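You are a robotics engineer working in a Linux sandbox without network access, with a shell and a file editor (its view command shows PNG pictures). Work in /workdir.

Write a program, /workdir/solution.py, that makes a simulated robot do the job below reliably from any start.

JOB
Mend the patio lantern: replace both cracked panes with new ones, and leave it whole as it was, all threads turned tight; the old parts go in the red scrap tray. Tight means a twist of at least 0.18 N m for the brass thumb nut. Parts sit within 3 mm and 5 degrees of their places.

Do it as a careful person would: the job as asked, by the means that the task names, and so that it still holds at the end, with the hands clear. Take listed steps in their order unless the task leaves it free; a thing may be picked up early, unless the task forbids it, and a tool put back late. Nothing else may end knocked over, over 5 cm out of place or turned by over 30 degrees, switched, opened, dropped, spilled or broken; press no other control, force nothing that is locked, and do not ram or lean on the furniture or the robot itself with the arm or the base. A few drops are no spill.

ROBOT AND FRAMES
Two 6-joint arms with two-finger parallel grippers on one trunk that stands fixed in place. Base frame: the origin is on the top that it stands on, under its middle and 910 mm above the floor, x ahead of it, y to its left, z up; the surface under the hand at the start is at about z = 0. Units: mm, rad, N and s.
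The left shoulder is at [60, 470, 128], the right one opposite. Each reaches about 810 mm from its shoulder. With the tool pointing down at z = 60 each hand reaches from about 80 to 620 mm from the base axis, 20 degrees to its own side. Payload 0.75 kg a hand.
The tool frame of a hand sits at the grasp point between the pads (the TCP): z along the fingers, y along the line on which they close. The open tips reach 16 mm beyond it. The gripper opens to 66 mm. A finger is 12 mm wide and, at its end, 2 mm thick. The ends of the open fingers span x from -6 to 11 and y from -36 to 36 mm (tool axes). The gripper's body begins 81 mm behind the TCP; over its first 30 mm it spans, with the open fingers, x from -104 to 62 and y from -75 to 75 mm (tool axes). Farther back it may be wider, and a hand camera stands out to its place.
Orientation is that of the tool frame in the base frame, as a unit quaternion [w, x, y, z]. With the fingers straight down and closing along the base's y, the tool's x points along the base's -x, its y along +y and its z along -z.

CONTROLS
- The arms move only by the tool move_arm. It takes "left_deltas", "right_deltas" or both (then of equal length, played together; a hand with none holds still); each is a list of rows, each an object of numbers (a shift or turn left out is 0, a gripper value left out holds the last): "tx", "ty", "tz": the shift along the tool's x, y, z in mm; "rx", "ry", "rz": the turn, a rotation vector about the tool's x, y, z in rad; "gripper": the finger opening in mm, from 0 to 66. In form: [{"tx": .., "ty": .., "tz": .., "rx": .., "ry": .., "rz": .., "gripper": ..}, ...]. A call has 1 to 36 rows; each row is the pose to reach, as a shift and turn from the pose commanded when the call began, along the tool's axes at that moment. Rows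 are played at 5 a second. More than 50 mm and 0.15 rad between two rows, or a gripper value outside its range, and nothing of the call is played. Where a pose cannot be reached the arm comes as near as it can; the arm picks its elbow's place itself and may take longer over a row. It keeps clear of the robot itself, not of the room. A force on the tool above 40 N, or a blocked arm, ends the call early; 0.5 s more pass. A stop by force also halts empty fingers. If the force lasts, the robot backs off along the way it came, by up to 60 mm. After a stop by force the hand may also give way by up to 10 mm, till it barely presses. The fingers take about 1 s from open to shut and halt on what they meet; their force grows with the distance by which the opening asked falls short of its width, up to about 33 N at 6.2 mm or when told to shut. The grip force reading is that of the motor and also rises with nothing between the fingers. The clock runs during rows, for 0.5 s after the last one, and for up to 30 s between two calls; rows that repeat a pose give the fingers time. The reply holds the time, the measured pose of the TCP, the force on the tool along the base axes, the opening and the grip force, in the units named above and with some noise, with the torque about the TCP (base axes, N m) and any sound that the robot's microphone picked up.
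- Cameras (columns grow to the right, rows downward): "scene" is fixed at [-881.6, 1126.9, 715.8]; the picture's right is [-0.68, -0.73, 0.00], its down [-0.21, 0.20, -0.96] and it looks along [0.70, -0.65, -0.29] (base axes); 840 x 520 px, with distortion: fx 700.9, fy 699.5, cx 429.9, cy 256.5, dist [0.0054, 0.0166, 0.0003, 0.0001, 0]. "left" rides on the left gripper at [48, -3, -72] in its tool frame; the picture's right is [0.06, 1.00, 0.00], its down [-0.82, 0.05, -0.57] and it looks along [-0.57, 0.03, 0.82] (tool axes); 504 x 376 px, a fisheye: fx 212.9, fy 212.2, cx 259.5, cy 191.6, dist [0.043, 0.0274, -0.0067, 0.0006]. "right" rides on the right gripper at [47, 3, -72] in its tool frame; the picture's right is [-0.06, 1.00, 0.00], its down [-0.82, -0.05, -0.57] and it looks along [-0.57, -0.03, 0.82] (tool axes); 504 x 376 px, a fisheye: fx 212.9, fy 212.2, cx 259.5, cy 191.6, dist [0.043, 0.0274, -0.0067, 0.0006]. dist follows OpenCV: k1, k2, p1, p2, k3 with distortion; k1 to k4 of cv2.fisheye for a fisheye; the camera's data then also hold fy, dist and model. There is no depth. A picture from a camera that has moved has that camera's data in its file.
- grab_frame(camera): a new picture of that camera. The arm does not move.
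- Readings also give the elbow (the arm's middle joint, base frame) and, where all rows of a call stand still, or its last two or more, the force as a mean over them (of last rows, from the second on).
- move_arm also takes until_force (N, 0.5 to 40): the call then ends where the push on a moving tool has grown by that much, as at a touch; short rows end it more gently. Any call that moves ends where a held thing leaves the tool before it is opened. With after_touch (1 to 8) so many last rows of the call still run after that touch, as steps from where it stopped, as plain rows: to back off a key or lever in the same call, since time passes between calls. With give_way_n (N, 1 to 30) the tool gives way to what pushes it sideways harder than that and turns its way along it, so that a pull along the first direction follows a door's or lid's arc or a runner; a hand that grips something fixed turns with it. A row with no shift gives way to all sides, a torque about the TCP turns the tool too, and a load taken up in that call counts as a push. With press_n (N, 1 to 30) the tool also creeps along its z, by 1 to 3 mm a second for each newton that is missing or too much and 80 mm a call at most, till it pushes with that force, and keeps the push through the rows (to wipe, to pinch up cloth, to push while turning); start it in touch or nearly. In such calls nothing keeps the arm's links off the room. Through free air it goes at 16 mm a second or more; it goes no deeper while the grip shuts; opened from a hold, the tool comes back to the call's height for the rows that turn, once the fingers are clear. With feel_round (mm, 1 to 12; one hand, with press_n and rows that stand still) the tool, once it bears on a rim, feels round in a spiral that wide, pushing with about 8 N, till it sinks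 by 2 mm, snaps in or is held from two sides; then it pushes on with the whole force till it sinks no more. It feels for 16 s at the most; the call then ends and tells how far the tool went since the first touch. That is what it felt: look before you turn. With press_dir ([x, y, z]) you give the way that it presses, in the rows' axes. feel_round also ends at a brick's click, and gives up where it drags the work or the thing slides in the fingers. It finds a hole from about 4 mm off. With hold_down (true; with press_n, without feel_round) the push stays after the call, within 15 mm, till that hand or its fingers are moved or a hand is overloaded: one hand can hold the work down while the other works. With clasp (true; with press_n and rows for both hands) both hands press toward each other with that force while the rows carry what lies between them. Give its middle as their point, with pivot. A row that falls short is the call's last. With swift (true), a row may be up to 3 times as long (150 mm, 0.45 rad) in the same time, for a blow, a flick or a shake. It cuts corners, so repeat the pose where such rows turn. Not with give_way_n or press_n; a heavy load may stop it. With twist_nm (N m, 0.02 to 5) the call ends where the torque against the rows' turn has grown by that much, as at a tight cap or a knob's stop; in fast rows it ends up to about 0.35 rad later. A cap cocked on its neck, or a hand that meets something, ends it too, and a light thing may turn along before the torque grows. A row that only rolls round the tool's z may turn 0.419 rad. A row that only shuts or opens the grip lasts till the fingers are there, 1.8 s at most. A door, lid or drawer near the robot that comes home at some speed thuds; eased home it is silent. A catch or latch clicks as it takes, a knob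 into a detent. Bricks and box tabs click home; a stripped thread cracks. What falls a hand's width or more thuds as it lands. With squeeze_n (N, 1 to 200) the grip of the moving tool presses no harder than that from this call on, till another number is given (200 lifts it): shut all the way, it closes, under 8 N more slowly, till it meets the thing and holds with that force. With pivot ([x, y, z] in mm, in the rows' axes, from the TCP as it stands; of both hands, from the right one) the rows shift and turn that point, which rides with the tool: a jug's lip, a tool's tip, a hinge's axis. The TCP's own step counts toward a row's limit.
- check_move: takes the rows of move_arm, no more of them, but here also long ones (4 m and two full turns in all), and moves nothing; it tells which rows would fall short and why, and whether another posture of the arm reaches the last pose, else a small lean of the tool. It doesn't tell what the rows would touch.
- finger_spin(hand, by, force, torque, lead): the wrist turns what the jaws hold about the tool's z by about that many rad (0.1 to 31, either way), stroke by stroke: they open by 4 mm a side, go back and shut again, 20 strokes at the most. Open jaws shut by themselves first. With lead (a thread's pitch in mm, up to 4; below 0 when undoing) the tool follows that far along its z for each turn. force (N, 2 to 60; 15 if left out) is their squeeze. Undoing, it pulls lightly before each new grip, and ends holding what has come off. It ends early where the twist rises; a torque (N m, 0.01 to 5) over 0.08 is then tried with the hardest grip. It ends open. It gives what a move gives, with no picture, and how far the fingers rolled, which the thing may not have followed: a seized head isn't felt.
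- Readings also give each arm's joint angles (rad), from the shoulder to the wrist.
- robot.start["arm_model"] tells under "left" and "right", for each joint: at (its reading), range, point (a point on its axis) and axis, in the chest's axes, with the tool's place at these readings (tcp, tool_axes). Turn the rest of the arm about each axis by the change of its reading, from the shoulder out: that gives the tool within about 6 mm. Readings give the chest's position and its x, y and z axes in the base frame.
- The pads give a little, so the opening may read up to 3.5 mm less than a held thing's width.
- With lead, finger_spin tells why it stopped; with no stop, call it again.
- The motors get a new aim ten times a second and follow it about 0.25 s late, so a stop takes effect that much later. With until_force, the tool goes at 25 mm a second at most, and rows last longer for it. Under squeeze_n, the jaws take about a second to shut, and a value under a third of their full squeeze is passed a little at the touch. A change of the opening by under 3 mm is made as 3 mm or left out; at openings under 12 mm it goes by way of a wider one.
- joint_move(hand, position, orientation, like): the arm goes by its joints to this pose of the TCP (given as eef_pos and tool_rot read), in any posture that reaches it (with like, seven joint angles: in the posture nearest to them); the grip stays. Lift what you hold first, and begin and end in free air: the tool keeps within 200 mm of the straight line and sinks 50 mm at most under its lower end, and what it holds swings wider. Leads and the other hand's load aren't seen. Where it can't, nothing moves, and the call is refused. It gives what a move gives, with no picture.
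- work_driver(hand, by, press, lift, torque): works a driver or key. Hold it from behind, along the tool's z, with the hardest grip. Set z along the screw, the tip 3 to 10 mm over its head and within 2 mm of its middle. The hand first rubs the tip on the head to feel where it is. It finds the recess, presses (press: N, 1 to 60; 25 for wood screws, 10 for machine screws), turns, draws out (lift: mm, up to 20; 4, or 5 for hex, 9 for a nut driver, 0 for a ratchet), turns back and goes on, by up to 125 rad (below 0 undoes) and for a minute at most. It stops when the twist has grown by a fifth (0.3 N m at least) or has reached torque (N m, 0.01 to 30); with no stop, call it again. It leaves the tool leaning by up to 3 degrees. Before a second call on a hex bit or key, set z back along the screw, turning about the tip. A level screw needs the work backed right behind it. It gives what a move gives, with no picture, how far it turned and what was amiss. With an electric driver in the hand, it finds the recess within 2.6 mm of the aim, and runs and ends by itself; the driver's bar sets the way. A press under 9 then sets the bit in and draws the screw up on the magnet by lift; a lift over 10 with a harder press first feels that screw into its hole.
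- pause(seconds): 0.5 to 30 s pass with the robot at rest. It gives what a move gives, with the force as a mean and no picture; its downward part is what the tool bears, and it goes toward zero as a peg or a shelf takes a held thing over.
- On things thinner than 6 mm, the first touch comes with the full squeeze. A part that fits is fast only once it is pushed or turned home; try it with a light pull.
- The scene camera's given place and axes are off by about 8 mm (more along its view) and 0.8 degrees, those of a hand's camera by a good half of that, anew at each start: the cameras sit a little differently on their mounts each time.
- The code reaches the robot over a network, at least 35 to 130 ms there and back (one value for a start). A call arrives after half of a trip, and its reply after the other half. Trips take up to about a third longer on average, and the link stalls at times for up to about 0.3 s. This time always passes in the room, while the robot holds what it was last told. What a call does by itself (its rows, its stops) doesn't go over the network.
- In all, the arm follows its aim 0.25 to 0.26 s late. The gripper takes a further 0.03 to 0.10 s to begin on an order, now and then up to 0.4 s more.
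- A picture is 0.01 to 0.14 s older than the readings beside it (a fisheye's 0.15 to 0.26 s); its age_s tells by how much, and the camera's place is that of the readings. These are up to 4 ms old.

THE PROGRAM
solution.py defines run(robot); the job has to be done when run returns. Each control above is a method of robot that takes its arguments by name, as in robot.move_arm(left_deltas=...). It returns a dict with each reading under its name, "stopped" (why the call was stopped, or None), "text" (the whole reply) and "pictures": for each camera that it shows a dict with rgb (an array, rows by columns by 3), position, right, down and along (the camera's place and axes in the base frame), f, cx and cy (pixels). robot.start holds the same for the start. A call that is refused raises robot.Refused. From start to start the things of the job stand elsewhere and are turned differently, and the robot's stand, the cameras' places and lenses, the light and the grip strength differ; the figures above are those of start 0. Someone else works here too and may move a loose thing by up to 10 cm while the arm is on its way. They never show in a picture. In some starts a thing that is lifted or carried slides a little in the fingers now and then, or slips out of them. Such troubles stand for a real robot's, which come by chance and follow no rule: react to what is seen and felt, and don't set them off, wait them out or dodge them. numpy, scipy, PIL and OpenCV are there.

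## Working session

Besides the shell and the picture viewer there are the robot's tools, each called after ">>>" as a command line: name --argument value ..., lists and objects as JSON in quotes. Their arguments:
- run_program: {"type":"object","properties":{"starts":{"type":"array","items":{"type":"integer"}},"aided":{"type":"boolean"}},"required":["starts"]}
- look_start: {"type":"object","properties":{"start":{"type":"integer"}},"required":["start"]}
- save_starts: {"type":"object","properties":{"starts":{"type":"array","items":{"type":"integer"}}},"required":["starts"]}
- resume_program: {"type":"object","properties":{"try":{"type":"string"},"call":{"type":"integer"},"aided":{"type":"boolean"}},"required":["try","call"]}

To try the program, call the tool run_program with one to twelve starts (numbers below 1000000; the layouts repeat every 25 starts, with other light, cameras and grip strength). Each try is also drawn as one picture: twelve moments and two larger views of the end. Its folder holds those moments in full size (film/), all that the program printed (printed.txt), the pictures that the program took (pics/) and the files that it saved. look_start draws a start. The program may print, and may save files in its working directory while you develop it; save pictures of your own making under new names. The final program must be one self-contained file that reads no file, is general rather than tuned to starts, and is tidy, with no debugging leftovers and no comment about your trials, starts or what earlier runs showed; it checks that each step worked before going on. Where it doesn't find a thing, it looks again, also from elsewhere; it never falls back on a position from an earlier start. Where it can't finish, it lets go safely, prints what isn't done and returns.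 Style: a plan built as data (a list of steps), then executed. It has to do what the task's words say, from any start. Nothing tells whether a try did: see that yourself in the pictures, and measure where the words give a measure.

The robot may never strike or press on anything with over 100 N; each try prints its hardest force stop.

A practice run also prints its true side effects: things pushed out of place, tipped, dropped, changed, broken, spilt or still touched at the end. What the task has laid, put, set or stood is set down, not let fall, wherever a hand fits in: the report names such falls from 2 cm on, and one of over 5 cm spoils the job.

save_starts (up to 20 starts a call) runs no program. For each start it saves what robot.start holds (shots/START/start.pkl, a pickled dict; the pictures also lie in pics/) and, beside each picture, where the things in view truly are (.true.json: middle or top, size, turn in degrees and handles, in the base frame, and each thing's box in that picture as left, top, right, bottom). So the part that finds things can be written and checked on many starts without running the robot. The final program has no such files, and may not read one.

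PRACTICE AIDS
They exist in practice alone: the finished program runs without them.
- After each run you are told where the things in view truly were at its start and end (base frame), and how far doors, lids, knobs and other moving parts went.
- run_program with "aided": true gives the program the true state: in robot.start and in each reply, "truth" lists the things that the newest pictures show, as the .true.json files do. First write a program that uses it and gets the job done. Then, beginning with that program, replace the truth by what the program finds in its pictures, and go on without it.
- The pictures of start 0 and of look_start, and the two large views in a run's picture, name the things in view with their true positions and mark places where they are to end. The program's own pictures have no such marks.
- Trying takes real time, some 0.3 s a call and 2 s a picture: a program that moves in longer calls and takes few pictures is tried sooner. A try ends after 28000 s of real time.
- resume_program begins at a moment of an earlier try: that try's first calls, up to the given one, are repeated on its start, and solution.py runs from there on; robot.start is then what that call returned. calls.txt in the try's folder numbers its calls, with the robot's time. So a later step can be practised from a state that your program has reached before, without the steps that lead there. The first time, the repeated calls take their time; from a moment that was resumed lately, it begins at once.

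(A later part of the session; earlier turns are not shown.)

```bash
cd /workdir && cat src/f_finding.py src/g_handling.py
```

```text
# ------------------------------------------------------------ finding things

SURE, UNSURE, FALLEN = (12, 12, 2.5, 0.012, 0.012, 0.06), (25, 25, 20, 0.08, 0.08, 0.1), (25, 25, 20, 0.2, 0.2, 0.2)
AIM = unit([-0.17, 0, 1])


def good(found, count=30):
    return found.quality > 0.6 and found.count >= count


def recognise(world, view, name, focus, reach=160):
    """Fit a thing in a view: at its last place, else at any patch of its colour within reach of that."""
    kind, last, solids = KINDS[name], world.poses.get(name), world.solids(name)
    others, least = world.others(view, name), 14 if kind is NUT else 40
    doubt = FALLEN if name in world.fallen else SURE if world.surveyed else UNSURE
    if last is not None:
        found = fit(view, inv(view.pose) @ last, solids, doubt, focus, others)
        if good(found, least) and found.quality > 0.72:
            return found
    seeds = [flat(*at[:2], level, 0 if last is None else yaw_of(last))
             for level in ({0, last[2, 3]} if name in world.fallen else {0})
             for at, width in blobs(view, kind.colour, level + kind.height)
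             if 0.3 < width / kind.width < 2.2 and np.all((WORK_AREA[0] < at[:2]) & (at[:2] < WORK_AREA[1]))
             and (last is None or np.linalg.norm(at[:2] - last[:2, 3]) < reach)]
    seeds = seeds[:6] + ([] if last is None else [last])
    guesses = search(view, seeds, solids, kind.period, min(0.6 * kind.width, 63))
    if last is not None and kind.period:
        period = np.pi / 2 if name == "lantern" else kind.period
        guesses = [flat(*T[:3, 3], yaw_of(last) + wrap(yaw_of(T) - yaw_of(last), period)) for T in guesses]
    fits = [fit(view, inv(view.pose) @ T, solids, doubt, focus, others, (16, 10, 6, 3, 2)) for T in guesses[:6]]
    return max((found for found in fits if good(found, least)), key=lambda found: found.quality, default=None)


def viewpoints(world, arm, target, distances, elevations, room):
    """Postures from which the hand's camera sees a target between its fingers."""
    postures = []
    aside = np.cross(Y, AIM)
    for distance, elevation in product(distances, np.array(elevations) * DEG):
        for azimuth in np.arange(0, 360, 30 if elevation < 1.5 else 360) * DEG:
            toward = about(Z, azimuth) @ about(Y, np.pi / 2 + elevation)
            for roll in np.arange(0, 360, 45) * DEG:
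                R = (toward @ about(Z, roll))[:3, :3] @ np.array([aside, Y, AIM])
                q = arm.solve(pose(target - distance * R @ AIM - R @ arm.mount[:3, 3], R), 0.02)
                if q is not None and abs(q[3]) < 1.3:
                    postures.append(q)
    if not postures:
        return []
    return [q for q, gap in zip(postures, world.gaps(arm, postures, 66)) if gap > room]


def look_from(world, arm, q, gripper=66):
    world.travel(arm, forward(arm.side, q + arm.offsets), None if arm.load else gripper)
    return arm.look()


def overviews(world, arm, target):
    """Views of a target from above, beginning with the handiest one and then from well apart."""
    postures = viewpoints(world, arm, target, (280, 350), (90, 70, 50), 35)
    used = []
    while postures and len(used) < 4:
        def cost(q):
            spacing = min((np.linalg.norm(q - p) for p in used), default=0)
            return 3 * tilt_of(forward(arm.side, q) @ DOWN) + 0.2 * np.linalg.norm(q - arm.joints) - min(spacing, 2)
        used.append(postures.pop(int(np.argmin([cost(q) for q in postures]))))
        yield look_from(world, arm, used[-1])


def locate(world, arm, name, focus=(0, 0, 0), here=True):
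    """Look at a thing and renew its pose; returns how far its focus was from where it was thought to be."""
    last = world.poses[name]

    def views():
        if here:
            yield arm.look()
        yield from overviews(world, arm, carry(last, Z * KINDS[name].height))

    for attempt, view in enumerate(views()):
        found = recognise(world, view, name, focus, 160 + 100 * max(attempt - 1, 0))
        if found:
            T = view.pose @ found.pose
            if name not in world.fallen:
                T = levelled(T, focus)
                T[2, 3] = last[2, 3] if name in PARTS else T[2, 3]
            world.poses[name] = T
            return apart(T, last, focus)
    raise Trouble(f"the {name} is not to be seen")


# --------------------------------------------------------------- calibration

STATIONS = [(205, 190, 0, 66), (310, 200, 0, 40), (230, 320, 0, 22), (320, 150, 90, 66), (320, 420, 0, 66),
            (250, 150, -90, 66), (150, 260, 90, 66)]
MIDDLE = {"lantern": Z * 150, "block": Z * 34, "tray": Z * 30}
JOINT_DOUBT = 0.04
POSE_NOISE = np.array([0.9, 0.9, 0.9, 0.004, 0.004, 0.004])


def calibrate(world):
    """Fit the joint offsets of both arms, and the places of the things, to all sightings; returns the misfits."""
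    stays = {(s.name, s.stay): flat(*carry(s.view.pose @ s.fit.pose, s.focus)[:2], 0, yaw_of(s.view.pose @ s.fit.pose))
             for s in world.sightings}
    weights = [np.linalg.cholesky(np.linalg.inv(s.fit.covariance + np.diag(POSE_NOISE ** 2))).T for s in world.sightings]

    def unpack(x):
        places = {stay: T @ flat(*d[:2], 0, d[2]) for (stay, T), d in zip(stays.items(), x[12:].reshape(-1, 3))}
        return dict(zip(world.arms, x[:12].reshape(2, 6))), places

    def misfit(x):
        offsets, places = unpack(x)
        errors = []
        for s, weight in zip(world.sightings, weights):
            camera = forward(s.view.arm.side, s.view.joints + offsets[s.view.arm]) @ s.view.arm.mount
            errors.append(weight @ twist(inv(camera @ s.fit.pose @ pose(s.focus)) @ places[s.name, s.stay] @ pose(s.focus)))
        return np.concatenate(errors)

    x = np.zeros(12 + 3 * len(stays))
    spread = np.r_[np.full(12, JOINT_DOUBT), np.tile([100, 100, 0.5], len(stays))]
    for scale in (30, 3):
        x, _ = robust_solve(misfit, x, spread, scale, 1.0, 3)
    offsets, places = unpack(x)
    for arm in world.arms:
        arm.offsets = offsets[arm]
    for s in world.sightings:
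        s.view.pose = forward(s.view.arm.side, s.view.joints + s.view.arm.offsets) @ s.view.arm.mount
        world.poses[s.name] = places[s.name, s.stay]
    return np.linalg.norm(misfit(x).reshape(-1, 6), axis=1)


def note(world, view, name):
    """Add a view of a thing to the calibration. A thing that doesn't agree with earlier views has been moved."""
    view.pose = forward(view.arm.side, view.joints + view.arm.offsets) @ view.arm.mount
    found = recognise(world, view, name, MIDDLE[name], 260)
    if found:
        stay = max((s.stay for s in world.sightings if s.name == name), default=0)
        world.sightings.append(Sighting(view, name, stay, found, MIDDLE[name]))
        if calibrate(world).max() > 12:
            world.sightings[-1] = world.sightings[-1]._replace(stay=stay + 1)
            if calibrate(world).max() > 12:
                world.sightings.pop()
                calibrate(world)
                return False
    return bool(found)


def most_telling(world, arm, postures):
    """The posture whose view of the lantern tells most about the arm's joint offsets."""
    target = carry(world.poses["lantern"], MIDDLE["lantern"])

    def information(q):
        J = np.vstack([screws(arm.side, q, target), np.eye(6)[[0, 1, 5]]]) / POSE_NOISE
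        distance = np.linalg.norm(forward(arm.side, q)[:3, 3] - target)
        return J @ J.T / (1 + (distance / 150) ** 2)

    known = np.diag(np.r_[np.full(6, JOINT_DOUBT), 100, 100, 1] ** -2.0)
    known = known + sum(information(s.view.joints) for s in world.sightings if s.view.arm is arm and s.name == "lantern")
    return int(np.argmax([np.linalg.slogdet(known + information(q))[1] - 0.15 * abs(q[5] - arm.joints[5])
                          for q in postures]))


def first_looks(world):
    """Look over the table with both hands until the lantern, the block and the tray have been seen."""
    views = {arm: [] for arm in world.arms}
    for count, (x, y, yaw, opening) in enumerate(STATIONS):
        for arm in sorted(world.arms, key=lambda arm: abs(arm.tool[1, 3])):
            world.travel(arm, flat(x, -y * SIDE[arm.side], 325, yaw * DEG * SIDE[arm.side]) @ DOWN, opening)
            views[arm].append(arm.look())
        if count >= 2:
            for arm in world.arms:
                arm.mount = fit_mount(arm.side, views[arm])
            for name, arm in product([name for name in MIDDLE if name not in world.poses], world.arms):
                any(note(world, view, name) for view in views[arm][::-1])
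            if set(MIDDLE) <= set(world.poses):
                return views
    raise Trouble("not to be seen: " + ", ".join(name for name in MIDDLE if name not in world.poses))


def survey(world):
    """Find the things of the job, and learn how the arms and their cameras truly sit."""
    views = first_looks(world)
    for arm in sorted(world.arms, key=lambda arm: abs(arm.tool[1, 3])):
        world.rest(world.other(arm))
        postures = []
        for count in range(10):
            seen = sum(s.view.arm is arm and s.name == "lantern" for s in world.sightings)
            if seen >= 7:
                break
            if count < 3:
                postures = viewpoints(world, arm, carry(world.poses["lantern"], Z * 125), (220, 280, 340),
                                      (90, 70, 55, 40), 40 if seen else 70)
            if postures:
                views[arm].append(look_from(world, arm, postures.pop(most_telling(world, arm, postures))))
                note(world, views[arm][-1], "lantern")
        for name in ("block", "tray"):
            if world.poses[name][1, 3] * SIDE[arm.side] < 80:
                any(note(world, view, name) for view in overviews(world, arm, carry(world.poses[name], MIDDLE[name])))
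        arm.mount = fit_mount(arm.side, views[arm])
    calibrate(world)
    world.surveyed = True


# -------------------------------------------------------------------- cracks

def crack_marks(world, view, T):
    """For each window of the lantern at T in a view: how many pixels show it, and how strong its thin lines are."""
    solids = body_solids(np.zeros(3)) + [Box("blue", (-48, -48, 28), (48, 48, POST_TOP))]
    solids += roof_solids(SEATS["roof"][:3, 3]) + frame_solids(SEATS["frame"][:3, 3])
    windows = [(T @ W, [Box(f"pane {k}", (-40, -1.5, 14), (40, 1.5, 100))]) for k, W in enumerate(WINDOWS)]
    pixels = np.stack(np.meshgrid(*map(np.arange, view.size)), axis=-1)
    _, found = cast([(T, solids), *windows, *world.others(view, "lantern")], view.rays(pixels))
    square = np.ones((5, 5), np.uint8)
    hidden = cv2.morphologyEx((likeness("black", view.rgb) > 0.5).astype(np.uint8), cv2.MORPH_OPEN, square)
    light = cv2.GaussianBlur(view.rgb[..., 0], (0, 0), 0.6)
    lines = cv2.morphologyEx(light, cv2.MORPH_TOPHAT, square) / (cv2.blur(light, (9, 9)) + 1e-3)
    masks = [cv2.erode(((found == f"pane {k}") & (hidden == 0) & view.inside(pixels)).astype(np.uint8), square) > 0
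             for k in range(len(WINDOWS))]
    return [(mask.sum(), np.percentile(lines[mask], 97) if mask.any() else 0.0) for mask in masks]


def window_views(world, windows):
    """Further views from outside of the windows that are still in doubt."""
    for attempt, k, arm in product(range(2), range(len(WINDOWS)), world.arms):
        if k in windows():
            W = world.poses["lantern"] @ WINDOWS[k] @ shift(z=PANE_HEIGHT / 2)
            postures = viewpoints(world, arm, W[:3, 3], (180 + 50 * attempt, 280), (50, 38, 26), 35)
            facing = [-unit(carry(inv(W) @ forward(arm.side, q), arm.mount[:3, 3]))[1] for q in postures]
            if max(facing, default=0) > 0.45:
                world.rest(world.other(arm))
                view = look_from(world, arm, postures[int(np.argmax(facing))])
                found = recognise(world, view, "lantern", MIDDLE["lantern"])
                if found:
                    yield view, found.pose


def find_cracks(world):
    """Tell the two cracked panes from the two sound ones."""
    marks = [(0, 0.0)] * len(WINDOWS)

    def seen(low, high):
        return {k for k, (area, lines) in enumerate(marks) if area > 500 and low < lines <= high}

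    def in_doubt():
        return set(range(len(WINDOWS))) - seen(0.28, np.inf) - seen(0, 0.16)

    known = [(s.view, s.fit.pose) for s in world.sightings if s.name == "lantern"]
    for count, (view, T) in enumerate(chain(known, window_views(world, in_doubt)), 1):
        marks = list(map(max, marks, crack_marks(world, view, T)))
        cracked, sound = seen(0.28, np.inf), seen(0, 0.16)
        if count >= len(known) and max(len(cracked), len(sound)) == 2:
            world.cracked = cracked if len(cracked) == 2 else cracked | in_doubt()
            return
    raise Trouble("the cracked panes can't be told from the sound ones")

# ------------------------------------------------------------------ handling

SPAN = 593.0
TOUCH = 5.0


def shortfall(arm, places, height, spare=0.0):
    """How far places (x + iy) lie outside the room in which an arm holds its tool upright at some height."""
    x, y, z = shoulder(arm.side)
    offset = places - complex(x, y)
    reach = np.sqrt(SPAN ** 2 - (height + HAND - z) ** 2)
    beyond = SIDE[arm.side] * (np.angle(offset) - arm.offsets[0]) - JOINT_HIGH[0] + 0.012
    return np.hypot(np.maximum(np.abs(offset) - reach + spare, 0), np.maximum(beyond * np.abs(offset) + spare, 0))


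def lean_of(T):
    return tilt_of(T @ DOWN)


def with_roll(arm, T, roll):
    """The same tool pose but for the reading of the last joint."""
    q = backward(arm.side, T)
    return T if q is None else T @ about(Z, roll + arm.offsets[5] - q[5])


def hover(world, arm, name, target, rise, opening=None, focus=(0, 0, 0)):
    """Stay over a thing until a look finds it where it was aimed at; target gives the tool pose from the thing's."""
    for attempt in range(5):
        T = target(world.poses[name])
        grasp, over = inv(world.poses[name]) @ T, arm.above(T, rise)
        world.travel(arm, over, opening)
        if locate(world, arm, name, focus) < 9 and (attempt or apart(arm.tool, over) < 20):
            if apart(arm.tool, over) > 20:
                world.travel(arm, over, opening)
            return world.poses[name] @ grasp
    raise Trouble(f"the {name} doesn't stay in one place")


def approach(world, arm, name, target, rise, opening, focus=(0, 0, 0)):
    """Bring the open fingers round a thing; returns the tool pose."""
    T = hover(world, arm, name, target, rise, opening, focus)
    over = arm.above(T, 0.7 * rise)
    arm.follow(arm.straight(arm.tool, over, 5) + arm.straight(over, T, 6))
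    if apart(arm.tool, T) > 6 or arm.settle(T, tries=6) > 2.5:
        raise Trouble(f"the fingers don't get round the {name}")
    return T


def seize(arm, name, T):
    """Shut the fingers on a part that stands at T."""
    if abs(arm.grip(0) - PARTS[name].width) > min(4, 0.7 * PARTS[name].width):
        raise Trouble(f"the fingers have missed the {name}")
    grasp = inv(arm.tool) @ T
    arm.load = as_load(name, grasp)


def lift(arm, rise, slow=12):
    """Go up, gently at first."""
    T = arm.tool
    over = arm.above(T, slow)
    arm.follow(arm.straight(T, over, 3) + arm.straight(over, arm.above(T, rise), 9))


def let_go(arm, rise=45, opening=None):
    """Take the push off a load that has been set down, open the fingers and go up."""
    load, arm.load = arm.load, None
    arm.follow([arm.joints], lead=0, relax=False)
    arm.grip(opening or PARTS[load.name].opening)
    lift(arm, rise, min(rise, 30))


def measure_load(world, arm):
    """Renew where a part sits in the hand, in which it may have slid; False if it can't be made out."""
    view, load, fits = arm.look(), arm.load, []
    focus = inv(load.pose)[:3, 3] * (1, 1, 0.5)
    for x, z in product((0, 6, -6, 12, -12), (0, 6)):
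        fits.append(fit(view, inv(arm.mount) @ shift(x, 0, z) @ load.pose, world.solids(load.name),
                        (3, 3, 3, 0.04, 0.04, 0.04), focus, reaches=(16, 10, 6, 3, 2)))
        if fits[-1].quality > 0.85:
            break
    found = max(fits, key=lambda found: found.quality)
    if good(found, 14):
        arm.load = as_load(load.name, arm.mount @ found.pose)
    return good(found, 14)


def descend(arm, goal, point=(0, 0, 0), stride=1.6):
    """Go down by strides until a point of the tool is at its height in the goal; False if the load bears before."""
    height, last = carry(goal, point)[2], arm.aim
    goal = shift(z=min(carry(last, point)[2] - height, 0)) @ goal
    stops = arm.straight(last, goal, stride)
    for count, q in enumerate(stops + [arm.need(shift(z=-1.4 * k) @ goal) for k in range(1, 5)], 1):
        first = arm.need(arm.aim)
        arm.follow(np.linspace(first, q, 3 + int(stride / 6))[1:], relax=False, start=first)
        if arm.bearing > TOUCH:
            return False
        if count >= len(stops) and carry(arm.tool, point)[2] < height + 0.8:
            return True
    return False


def touch_down(arm, T, early=14.0, late=10.0):
    """Lower a load onto what lies under it, which it meets at about T."""
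    if not descend(arm, shift(z=early) @ T, stride=12):
        raise Trouble(f"the {arm.load.name} meets something too early")
    if descend(arm, shift(z=-late) @ T) or arm.bearing < TOUCH:
        raise Trouble(f"nothing bears the {arm.load.name}")


def spiral(radius):
    angles = np.sqrt(np.linspace(0, 1, int(2.2 * radius ** 2) + 6)) * 2 * np.pi * radius / 1.5
    radii = radius * angles / angles[-1]
    moves = np.c_[radii * np.cos(angles), radii * np.sin(angles), 0 * angles]
    return np.vstack([moves, np.linspace(moves[-1], (0, 0, 0), 4)[1:]])


def sweep(direction, width):
    return np.outer(np.interp(np.linspace(0, 4, int(6 * width) + 1), range(5), (0, width, 0, -width, 0)), direction)


def sink(arm, goal, point, searches):
    """Lower a load by one stage and feel about where it is held up; returns the sideways shift that let it pass."""
    if descend(arm, goal, point):
        return np.eye(4)
    for moves in searches:
        arm.jiggle(point, moves)
        at, wanted = carry(arm.tool, point), carry(goal, point)
        slip = shift(*(at - wanted)[:2]) @ around(wanted, Z, yaw_of(arm.tool @ inv(goal)))
        if arm.bearing < TOUCH and descend(arm, slip @ goal, point):
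            return slip
    return None


def bare_places(world, arm, name, obstacles):
    """Places on the table for a part, best first: near the lantern, and with room to take it up again."""
    radius = np.hypot(*KINDS[name].hull[0][:2])
    places = np.array([complex(x, y) for x, y in product(range(120, 541, 10), range(-780, 781, 10))])
    points = np.c_[places.real, places.imag, np.zeros(len(places))]
    gaps = np.array([box_gap(points, T, (*hull[:2], -500, 500)) for T, hull in obstacles])
    room, headroom = gaps.min(axis=0), gaps[[T[2, 3] + hull[3] > 80 for T, hull in obstacles]].min(axis=0)
    from_shoulder = np.abs(places - complex(*shoulder(arm.side)[:2]))
    cost = (0.5 * np.abs(places - complex(*world.poses["lantern"][:2, 3])) + 2 * shortfall(arm, places, 50, 100)
            + 2 * np.maximum(radius + 35 - room, 0) + 4 * np.maximum(160 - headroom, 0))
    usable = (shortfall(arm, places, 150, 0.6 * radius) == 0) & (from_shoulder > 200 + 0.6 * radius)
    usable &= (room > 0.7 * radius + 15) & (np.abs(places.imag) + radius < WORK_AREA[1, 1])
    return points[usable][np.argsort(cost[usable])]


def free_place(world, arm):
    """A tool pose that has the load upright on the table; a nut leaves the best places to roof and frame."""
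    name, obstacles = arm.load.name, world.obstacles()[1:]
    for large in ("roof", "frame"):
        if KINDS[name] is NUT and large in world.mounted:
            spots = bare_places(world, arm, large, obstacles)
            obstacles += [(pose(spot), (85, 85, 0, 20)) for spot in spots[:1]]
    for spot in bare_places(world, arm, name, obstacles)[::3]:
        options = [[flat(*spot, yaw * DEG) @ inv(arm.load.pose)] for yaw in range(0, 360, 30)]
        index = world.handiest(arm, options, PARTS[name].opening, obstacles, room=15)
        if index is not None:
            return options[index][0]
    raise Trouble("there is no free place on the table")
```

```bash
cd /workdir && cat src/h_walking.py src/i_parts.py
```

```text
# ---------------------------------------------------------- walking the lantern
# The lantern is too heavy to lift. Held by its chimney and tipped onto a corner, it can be swung about that corner.

PIVOTS, FINE_PIVOTS = (np.array([(*68 * corner, angle * DEG) for corner, angle in product(CORNERS, angles) if angle])
                       for angles in (range(-36, 37, 12), range(-36, 37, 6)))
RIM = np.outer(70 + 1j * np.arange(-70, 70, 14), [1, 1j, -1, -1j]).ravel()
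CHIMNEY, TIP = 192.0, 3 * DEG
CHIMNEY_GRASPS = [flat(0, 0, CHIMNEY, yaw * DEG) @ DOWN @ about(Y, lean * DEG)
                  for yaw, lean in product(range(0, 360, 15), (0, 10, -10, 18, -18, 24, -24, 30, -30))]


def planar(T):
    return complex(*T[:2, 3]), np.exp(1j * yaw_of(T))


def outside(points, half_x, half_y):
    return np.hypot(np.maximum(np.abs(points.real) - half_x, 0), np.maximum(np.abs(points.imag) - half_y, 0))


def clearance(world, place, heading):
    """The room that the lantern's foot has at these places and headings."""
    rim = place[..., None] + heading[..., None] * RIM
    room = np.full(place.shape, np.inf)
    for T, (half_x, half_y, bottom, _) in world.obstacles(("lantern", *SEATS))[1:]:
        at, turn = planar(T)
        if bottom == 0 and box_gap(world.poses["lantern"][:3, 3], T, (half_x, half_y, 0, 1)) < 450:
            room = np.minimum(room, outside((rim - at) / turn, half_x, half_y).min(axis=-1))
    return room


def search_walk(world, miss, menus, spare):
    """The fewest pivots (x, y, angle), one from each menu, that bring the miss to zero; None if there are none."""
    place, heading = (np.array([value]) for value in planar(world.poses["lantern"]))
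    if miss(place, heading, 0.0)[0] == 0:
        return []
    least_room = min(5 + spare, clearance(world, place, heading)[0] - 2)
    routes, cost = np.zeros((1, 0, 3)), np.zeros(1)
    for menu in menus:
        corners, turns = menu[:, :2] @ [[1], [1j]], np.exp(1j * np.outer(menu[:, 2], [0, 1 / 3, 2 / 3, 1]))
        places = place[:, None, None] + heading[:, None, None] * corners * (1 - turns)
        headings = heading[:, None, None] * turns
        room = clearance(world, places[..., 1:], headings[..., 1:]).min(axis=-1)
        lean = np.min([shortfall(arm, places, CHIMNEY).max(axis=-1) for arm in world.arms], axis=0)
        costs = cost[:, None] + lean / 60 + 0.5 * np.abs(menu[:, 2]) + np.maximum(30 - room, 0) / 20
        parent, choice = np.nonzero((room > least_room) & (lean < 89 - spare))
        place, heading, cost = places[parent, choice, -1], headings[parent, choice, -1], costs[parent, choice]
        routes, misses = np.concatenate([routes[parent], menu[choice, None]], axis=1), miss(place, heading, spare)
        if np.any(misses == 0):
            return list(routes[np.argmin(np.where(misses == 0, cost + miss(place, heading, 16.0) / 5, np.inf))])
        if len(cost) > 500:
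            order = np.argsort(misses + 10 * cost)
            cells = np.round(np.c_[place.real / 10, place.imag / 10, np.angle(heading) / 0.2][order])
            keep = order[np.sort(np.unique(cells, axis=0, return_index=True)[1])[:500]]
            place, heading, cost, routes = place[keep], heading[keep], cost[keep], routes[keep]
    return None


def plan_walk(world, miss, rest=()):
    """A route close to the rest of an earlier one, else a new one."""
    close = [np.array([(x, y, np.clip(angle + change * DEG, -0.72, 0.72)) for change in range(-6, 7, 3)])
             for x, y, angle in rest]
    routes = (search_walk(world, miss, *way) for way in ((close, 3), ([PIVOTS] * 8, 9), ([FINE_PIVOTS] * 8, 4)))
    return next((route for route in routes if route is not None), None)


def pivot(world, corner, angle):
    """Tip the lantern onto a corner, swing it about that corner and let it down again."""
    def stance(L, tip, turn):
        return L @ around(corner, Z, turn) @ around(corner, unit(np.cross(Z, corner)), TIP * tip)

    def grasp_for(arm, L):
        stances = [L, stance(L, 1, 0), stance(L, 1, angle / 2), stance(L, 1, angle), stance(L, 0, angle)]
        index = world.handiest(arm, [[S @ G for S in stances] for G in CHIMNEY_GRASPS], 60,
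                               world.obstacles(("lantern", "roof")), [8 * lean_of(G) for G in CHIMNEY_GRASPS])
        if index is None:
            raise Trouble("there is no grasp by which to swing the lantern")
        return L @ CHIMNEY_GRASPS[index]

    ends = np.array([planar(stance(world.poses["lantern"], 0, turn))[0] for turn in (0, angle)])
    arm = min(world.arms, key=lambda arm: shortfall(arm, ends, CHIMNEY).max() + 0.02 * apart(arm.tool, world.poses["lantern"]))
    world.rest(world.other(arm))
    approach(world, arm, "lantern", lambda L: grasp_for(arm, L), 60, 60, Z * CHIMNEY)
    L = world.poses["lantern"]
    world.home = L if world.home is None else world.home
    if abs(arm.grip(0) - PARTS["roof"].width) > 4:
        raise Trouble("the fingers have missed the chimney")
    grasp, extra = inv(L) @ arm.tool, np.zeros(3)
    count = int(abs(angle) / (8 * DEG)) + 1
    stages = [(np.linspace(0.1, 1, 8), np.zeros(8)), (np.ones(1), np.zeros(1))]
    stages += [(np.ones(5), angle * (i + np.linspace(0.2, 1, 5)) / count) for i in range(count)]
    stages += [(np.linspace(0.9, 0, 8), np.full(8, angle))]
    for tips, turns in stages:
        stances = [stance(L, tip, turn) for tip, turn in zip(tips, turns)]
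        push = [tip * (11 * S[:3, :3] @ unit(corner) + 3 * Z + extra) for tip, S in zip(tips, stances)]
        arm.follow([arm.need(S @ grasp) for S in stances], push=push, relax=tips[-1] == 0)
        error = (stances[-1] @ grasp - arm.tool)[:3, 3] * (1, 1, 0)
        extra = extra + 0.4 * error
        if np.linalg.norm(error) > 22:
            arm.follow([arm.joints], lead=0)
            break
    world.poses["lantern"] = levelled(arm.tool @ inv(grasp), Z * CHIMNEY)
    arm.grip(60)
    lift(arm, 62, 30)
    locate(world, arm, "lantern", Z * CHIMNEY)


def walk(world, miss):
    """Pivot the lantern until miss(place, heading, spare) is zero, adjusting the route after each look."""
    route = []
    for _ in range(16):
        route = plan_walk(world, miss, route[1:])
        if route is None:
            raise Trouble("there is no way to walk the lantern")
        if not route:
            return
        pivot(world, route[0] * (1, 1, 0), route[0][2])
    raise Trouble("the lantern doesn't get to its place")


def out_of_place(world, arm, balls):
    """A measure of how far the lantern is from where an arm can work on it and it is clear of these balls."""
    spots = [(0j, 230)] + [(planar(SEATS[nut])[0], 212) for nut in SEATS if KINDS[nut] is NUT]
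    spots += [(planar(WINDOWS[k])[0], 256) for k in world.cracked]
    balls = balls[balls[:, 2] - balls[:, 3] < STUD_TIP + 10]

    def miss(place, heading, spare):
        room = outside((balls[:, :2] @ (1, 1j) - place[:, None]) / heading[:, None], 57, 57) - balls[:, 3]
        return np.max([shortfall(arm, place + heading * spot, height, spare) for spot, height in spots]
                      + [9 + spare - room.min(axis=1)], axis=0)
    return miss


def choose_worker(world):
    """The arm for which the lantern has to be walked least, if possible one that reaches the new panes itself."""
    for pairs in ([(arm, arm) for arm in world.arms], [(arm, world.other(arm)) for arm in world.arms]):
        choices = []
        for (worker, fetcher), skip in product(pairs, (tuple(SEATS), ("lantern", *SEATS))):
            picks = [block_grasp(world, fetcher, world.poses["block"], k, skip) for k in world.stocked]
            if all(T is not None for T in picks):
                miss = out_of_place(world, worker, np.vstack([arm_balls(fetcher, fetcher.need(T), 24) for T in picks]))
                route = plan_walk(world, miss)
                if route is not None:
                    choices.append((len(route) + max(map(lean_of, picks)) / (10 * DEG), worker, miss))
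        if choices:
            return min(choices, key=lambda choice: choice[0])[1:]
    raise Trouble("the lantern and the new panes are out of reach")


def walk_within_reach(world):
    """Bring the lantern to where one arm reaches all of it from above."""
    for arm in world.arms:
        world.rest(arm)
    world.worker, miss = choose_worker(world)
    walk(world, miss)
    world.rest(world.other(world.worker))


def walk_home(world):
    if world.home is not None:
        at, turn = planar(world.home)
        walk(world, lambda place, heading, spare: np.maximum(np.abs(place - at) - 22 + spare, 0)
             + 100 * np.maximum(np.abs(np.angle(heading / turn)) - (13 - spare / 2) * DEG, 0))

# ------------------------------------------------------- roof, frame and nuts

STROKE, STROKE_RISE, NUT_START = 5.48, 0.87, 6.0
TIGHT = 0.30


def seat_of(world, name):
    return world.poses["lantern"] @ world.seat(name)


def serves_at_seat(world, arm, name, grasp):
    """Whether a part held like this can be put on the lantern."""
    poses = [shift(z=rise) @ seat_of(world, name) @ grasp for rise in (0, 30)]
    return lean_of(grasp) < 8 * DEG and (KINDS[name] is NUT or world.handiest(arm, [poses], 40, FIXTURES) is not None)


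def part_grasp(world, arm, name, T):
    """The tool pose to take a part at T with; if possible an upright one that also serves at the part's seat."""
    grasps = [G @ around((3, 0, 8), Y, lean * DEG) for lean, G in product(range(-45, 46, 15), PARTS[name].grasps)]
    on_lantern = T[2, 3] > 100
    obstacles = world.obstacles((name, "lantern", *SEATS) if on_lantern else (name,))[1:]
    costs = [5 * lean_of(G) + 2 * (not serves_at_seat(world, arm, name, G))
             + 0.01 * apart(seat_of(world, name) @ G, pose(shoulder(arm.side))) for G in grasps]
    index = world.handiest(arm, [[T @ G, shift(z=28) @ T @ G] for G in grasps], PARTS[name].opening, obstacles, costs)
    if index is None:
        raise Trouble(f"there is no grasp for the {name}")
    return T @ grasps[index]


def park(world, arm):
    """Set the part in the hand down on the table, and note where it is."""
    name, T = arm.load.name, free_place(world, arm)
    place = T @ arm.load.pose
    world.travel(arm, arm.above(T, 45))
    measure_load(world, arm)
    touch_down(arm, place @ inv(arm.load.pose))
    world.poses[name] = flat(*(arm.tool @ arm.load.pose)[:2, 3], 1.0, yaw_of(place))
    let_go(arm, 62)
    locate(world, arm, name)


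def take_up(world, arm, name):
    """Take a loose part from where it lies."""
    approach(world, arm, name, lambda T: part_grasp(world, arm, name, T), 62, PARTS[name].opening)
    seize(arm, name, world.poses[name])
    del world.poses[name]
    world.fallen.discard(name)
    lift(arm, 50, 25)


def fetch(world, arm, name):
    """Take a parked part in a grasp that serves at its seat, setting it down elsewhere first if need be."""
    for _ in range(3):
        take_up(world, arm, name)
        if serves_at_seat(world, arm, name, inv(arm.load.pose)):
            return
        park(world, arm)
    raise Trouble(f"the {name} can't be taken as it has to be held")


def note_fall(world, name, T):
    """A part has slipped from the fingers at T: it is to be looked for below, on the lantern or on the table."""
    over_lantern = np.abs(carry(inv(world.poses["lantern"]), T[:3, 3])[:2]).max() < 80
    world.poses[name] = flat(*T[:2, 3], SEATS[name][2, 3] + 8 if over_lantern else 0, yaw_of(T))
    world.fallen.add(name)


def gather_fallen(world):
    """Find each part that has fallen, and park it properly."""
    for name in list(world.fallen):
        locate(world, world.worker, name, here=False)
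        take_up(world, world.worker, name)
        park(world, world.worker)


def lift_off(world, name):
    """Take the roof or the frame off the studs and park it."""
    arm = world.worker
    if name in world.mounted:
        approach(world, arm, "lantern", lambda L: part_grasp(world, arm, name, L @ SEATS[name]), 55,
                 PARTS[name].opening, SEATS[name][:3, 3])
        seize(arm, name, seat_of(world, name))
        del world.mounted[name]
        lift(arm, 50, STUD_TIP + 3 - SEATS[name][2, 3])
    if arm.load:
        park(world, arm)


def thread_on(world, arm, name):
    """Lower the part in the hand over the studs, feeling for them where it is held up; False if it doesn't go on."""
    height, point = STUD_TIP - SEATS[name][2, 3], arm.load.pose[:3, 3]
    seat = seat_of(world, name)
    if KINDS[name] is NUT:
        seat = flat(*seat[:3, 3], yaw_of(arm.tool @ arm.load.pose))
    T = seat @ inv(arm.load.pose)
    arm.line(shift(z=height + 5) @ T, 4)
    arm.settle(shift(z=height + 5) @ T, 0.6, point)
    end = NUT_START if KINDS[name] is NUT else 0.0
    for rise in (height - 3.5, end + 3) if height - end > 10 else (height - 3.5,):
        slip = sink(arm, shift(z=rise) @ T, point, [spiral(2.5), spiral(4.5)])
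        if slip is None:
            return False
        T = slip @ T
    return not descend(arm, shift(z=end - 4) @ T, point)


def put_back(world, name):
    """Put a parked part on the studs again. Roof and frame hide the lantern, so it is looked at before."""
    arm, is_nut = world.worker, KINDS[name] is NUT
    focus = SEATS[name][:3, 3] * (1, 1, 0) + Z * 160
    rise = STUD_TIP + 14 - SEATS[name][2, 3]

    def target(L):
        T = L @ SEATS[name] @ inv(arm.load.pose)
        return with_roll(arm, T, -STROKE / 2) if is_nut else T

    if name in world.mounted:
        return
    if arm.load:
        park(world, arm)
    if not is_nut:
        hover(world, arm, "lantern", lambda L: part_grasp(world, arm, name, L @ SEATS[name]), rise, 66, focus)
    fetch(world, arm, name)
    for _ in range(2):
        if is_nut:
            hover(world, arm, "lantern", target, rise, None, focus)
        else:
            world.travel(arm, arm.above(target(world.poses["lantern"]), rise))
        if not measure_load(world, arm):
            raise Trouble(f"the {name} is not to be made out in the hand")
        if thread_on(world, arm, name):
            world.mounted[name] = NUT_START if is_nut else 0.0
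            let_go(arm, 40)
            return
        lift(arm, 20)
    raise Trouble(f"the {name} doesn't go on the studs")


def reach_for_nut(world, arm, name, roll):
    """Bring the open fingers round a nut on its stud; returns the tool pose for the nut when it is run down."""
    grasp = world.seat(name) @ NUT_PART.grasps[0]
    T = approach(world, arm, "lantern", lambda L: with_roll(arm, L @ grasp, roll), 34, 36, grasp[:3, 3])
    return shift(z=-world.mounted[name]) @ T


def grip_nut(arm, name, squeeze=200):
    if abs(arm.grip(0, squeeze) - NUT_PART.width) > 4:
        raise Trouble(f"the fingers have missed the {name}")


def comes_free(arm):
    """Pull lightly at what the fingers hold."""
    here, height = arm.joints, arm.tool[2, 3]
    up = arm.need(shift(z=5) @ arm.tool)
    arm.follow([up, up], relax=False)
    if arm.tool[2, 3] - height > 1.5 and arm.bearing > -TOUCH:
        return True
    arm.follow([here], lead=0)
    return False


def unscrew(world, name):
    """Turn a nut off its stud and park it."""
    arm = world.worker
    if name in world.mounted:
        T = reach_for_nut(world, arm, name, STROKE / 2)
        for stroke in range(14):
            grip_nut(arm, name, 15 if stroke else 200)
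            arm.roll(-STROKE)
            world.mounted[name] = min(world.mounted[name] + STROKE_RISE, NUT_START)
            if world.mounted[name] == NUT_START and comes_free(arm):
                break
            arm.grip(34)
            arm.roll(STROKE)
            arm.settle(shift(z=world.mounted[name]) @ T, 1.0)
        else:
            raise Trouble(f"the {name} doesn't come off")
        seize(arm, name, arm.tool @ inv(NUT_PART.grasps[0]))
        del world.mounted[name]
        lift(arm, 30)
    if arm.load:
        park(world, arm)


def resisting_twist(arm):
    return -arm.reading("torque") @ arm.tool[:3, 2]


def snug_up(arm):
    """Turn on in small steps; True once the twist shows the nut to be tight."""
    twists = []
    while arm.joints[5] < JOINT_HIGH[5] - 0.1:
        arm.roll(0.04 if twists and twists[-1] > 0.2 else 0.08)
        twists.append(resisting_twist(arm))
        if len(twists) >= 2 and np.mean(twists[-2:]) > TIGHT:
            return True
        if len(twists) >= 8 and np.mean(twists[-4:]) > 0.24 and np.mean(twists[-4:]) < np.mean(twists[-8:-4]) + 0.02:
            return True
        if len(twists) >= 6 and max(twists[-3:]) < 0.1:
            return False
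    return False


def tighten(world, name):
    """Run a nut down its stud and turn it tight."""
    arm = world.worker
    T = reach_for_nut(world, arm, name, -STROKE / 2)
    seated = False
    for _ in range(18):
        grip_nut(arm, name)
        if seated and snug_up(arm):
            if world.mounted[name] > 2.5:
                raise Trouble(f"the {name} jams before it is down")
            world.mounted[name] = 0.0
            arm.grip(36)
            lift(arm, 34)
            return
        seated = not seated and (not arm.roll(STROKE, twist_nm=0.12) or resisting_twist(arm) > 0.14)
        world.mounted[name] = max(world.mounted[name] - STROKE_RISE * (arm.joints[5] / STROKE + 0.5), 0.0)
        arm.grip(34)
        if not arm.anchored:
            arm.anchor()
        arm.roll(-STROKE / 2 - arm.joints[5])
        arm.settle(shift(z=world.mounted[name]) @ T, 0.8)
    raise Trouble(f"the {name} doesn't get tight")
```

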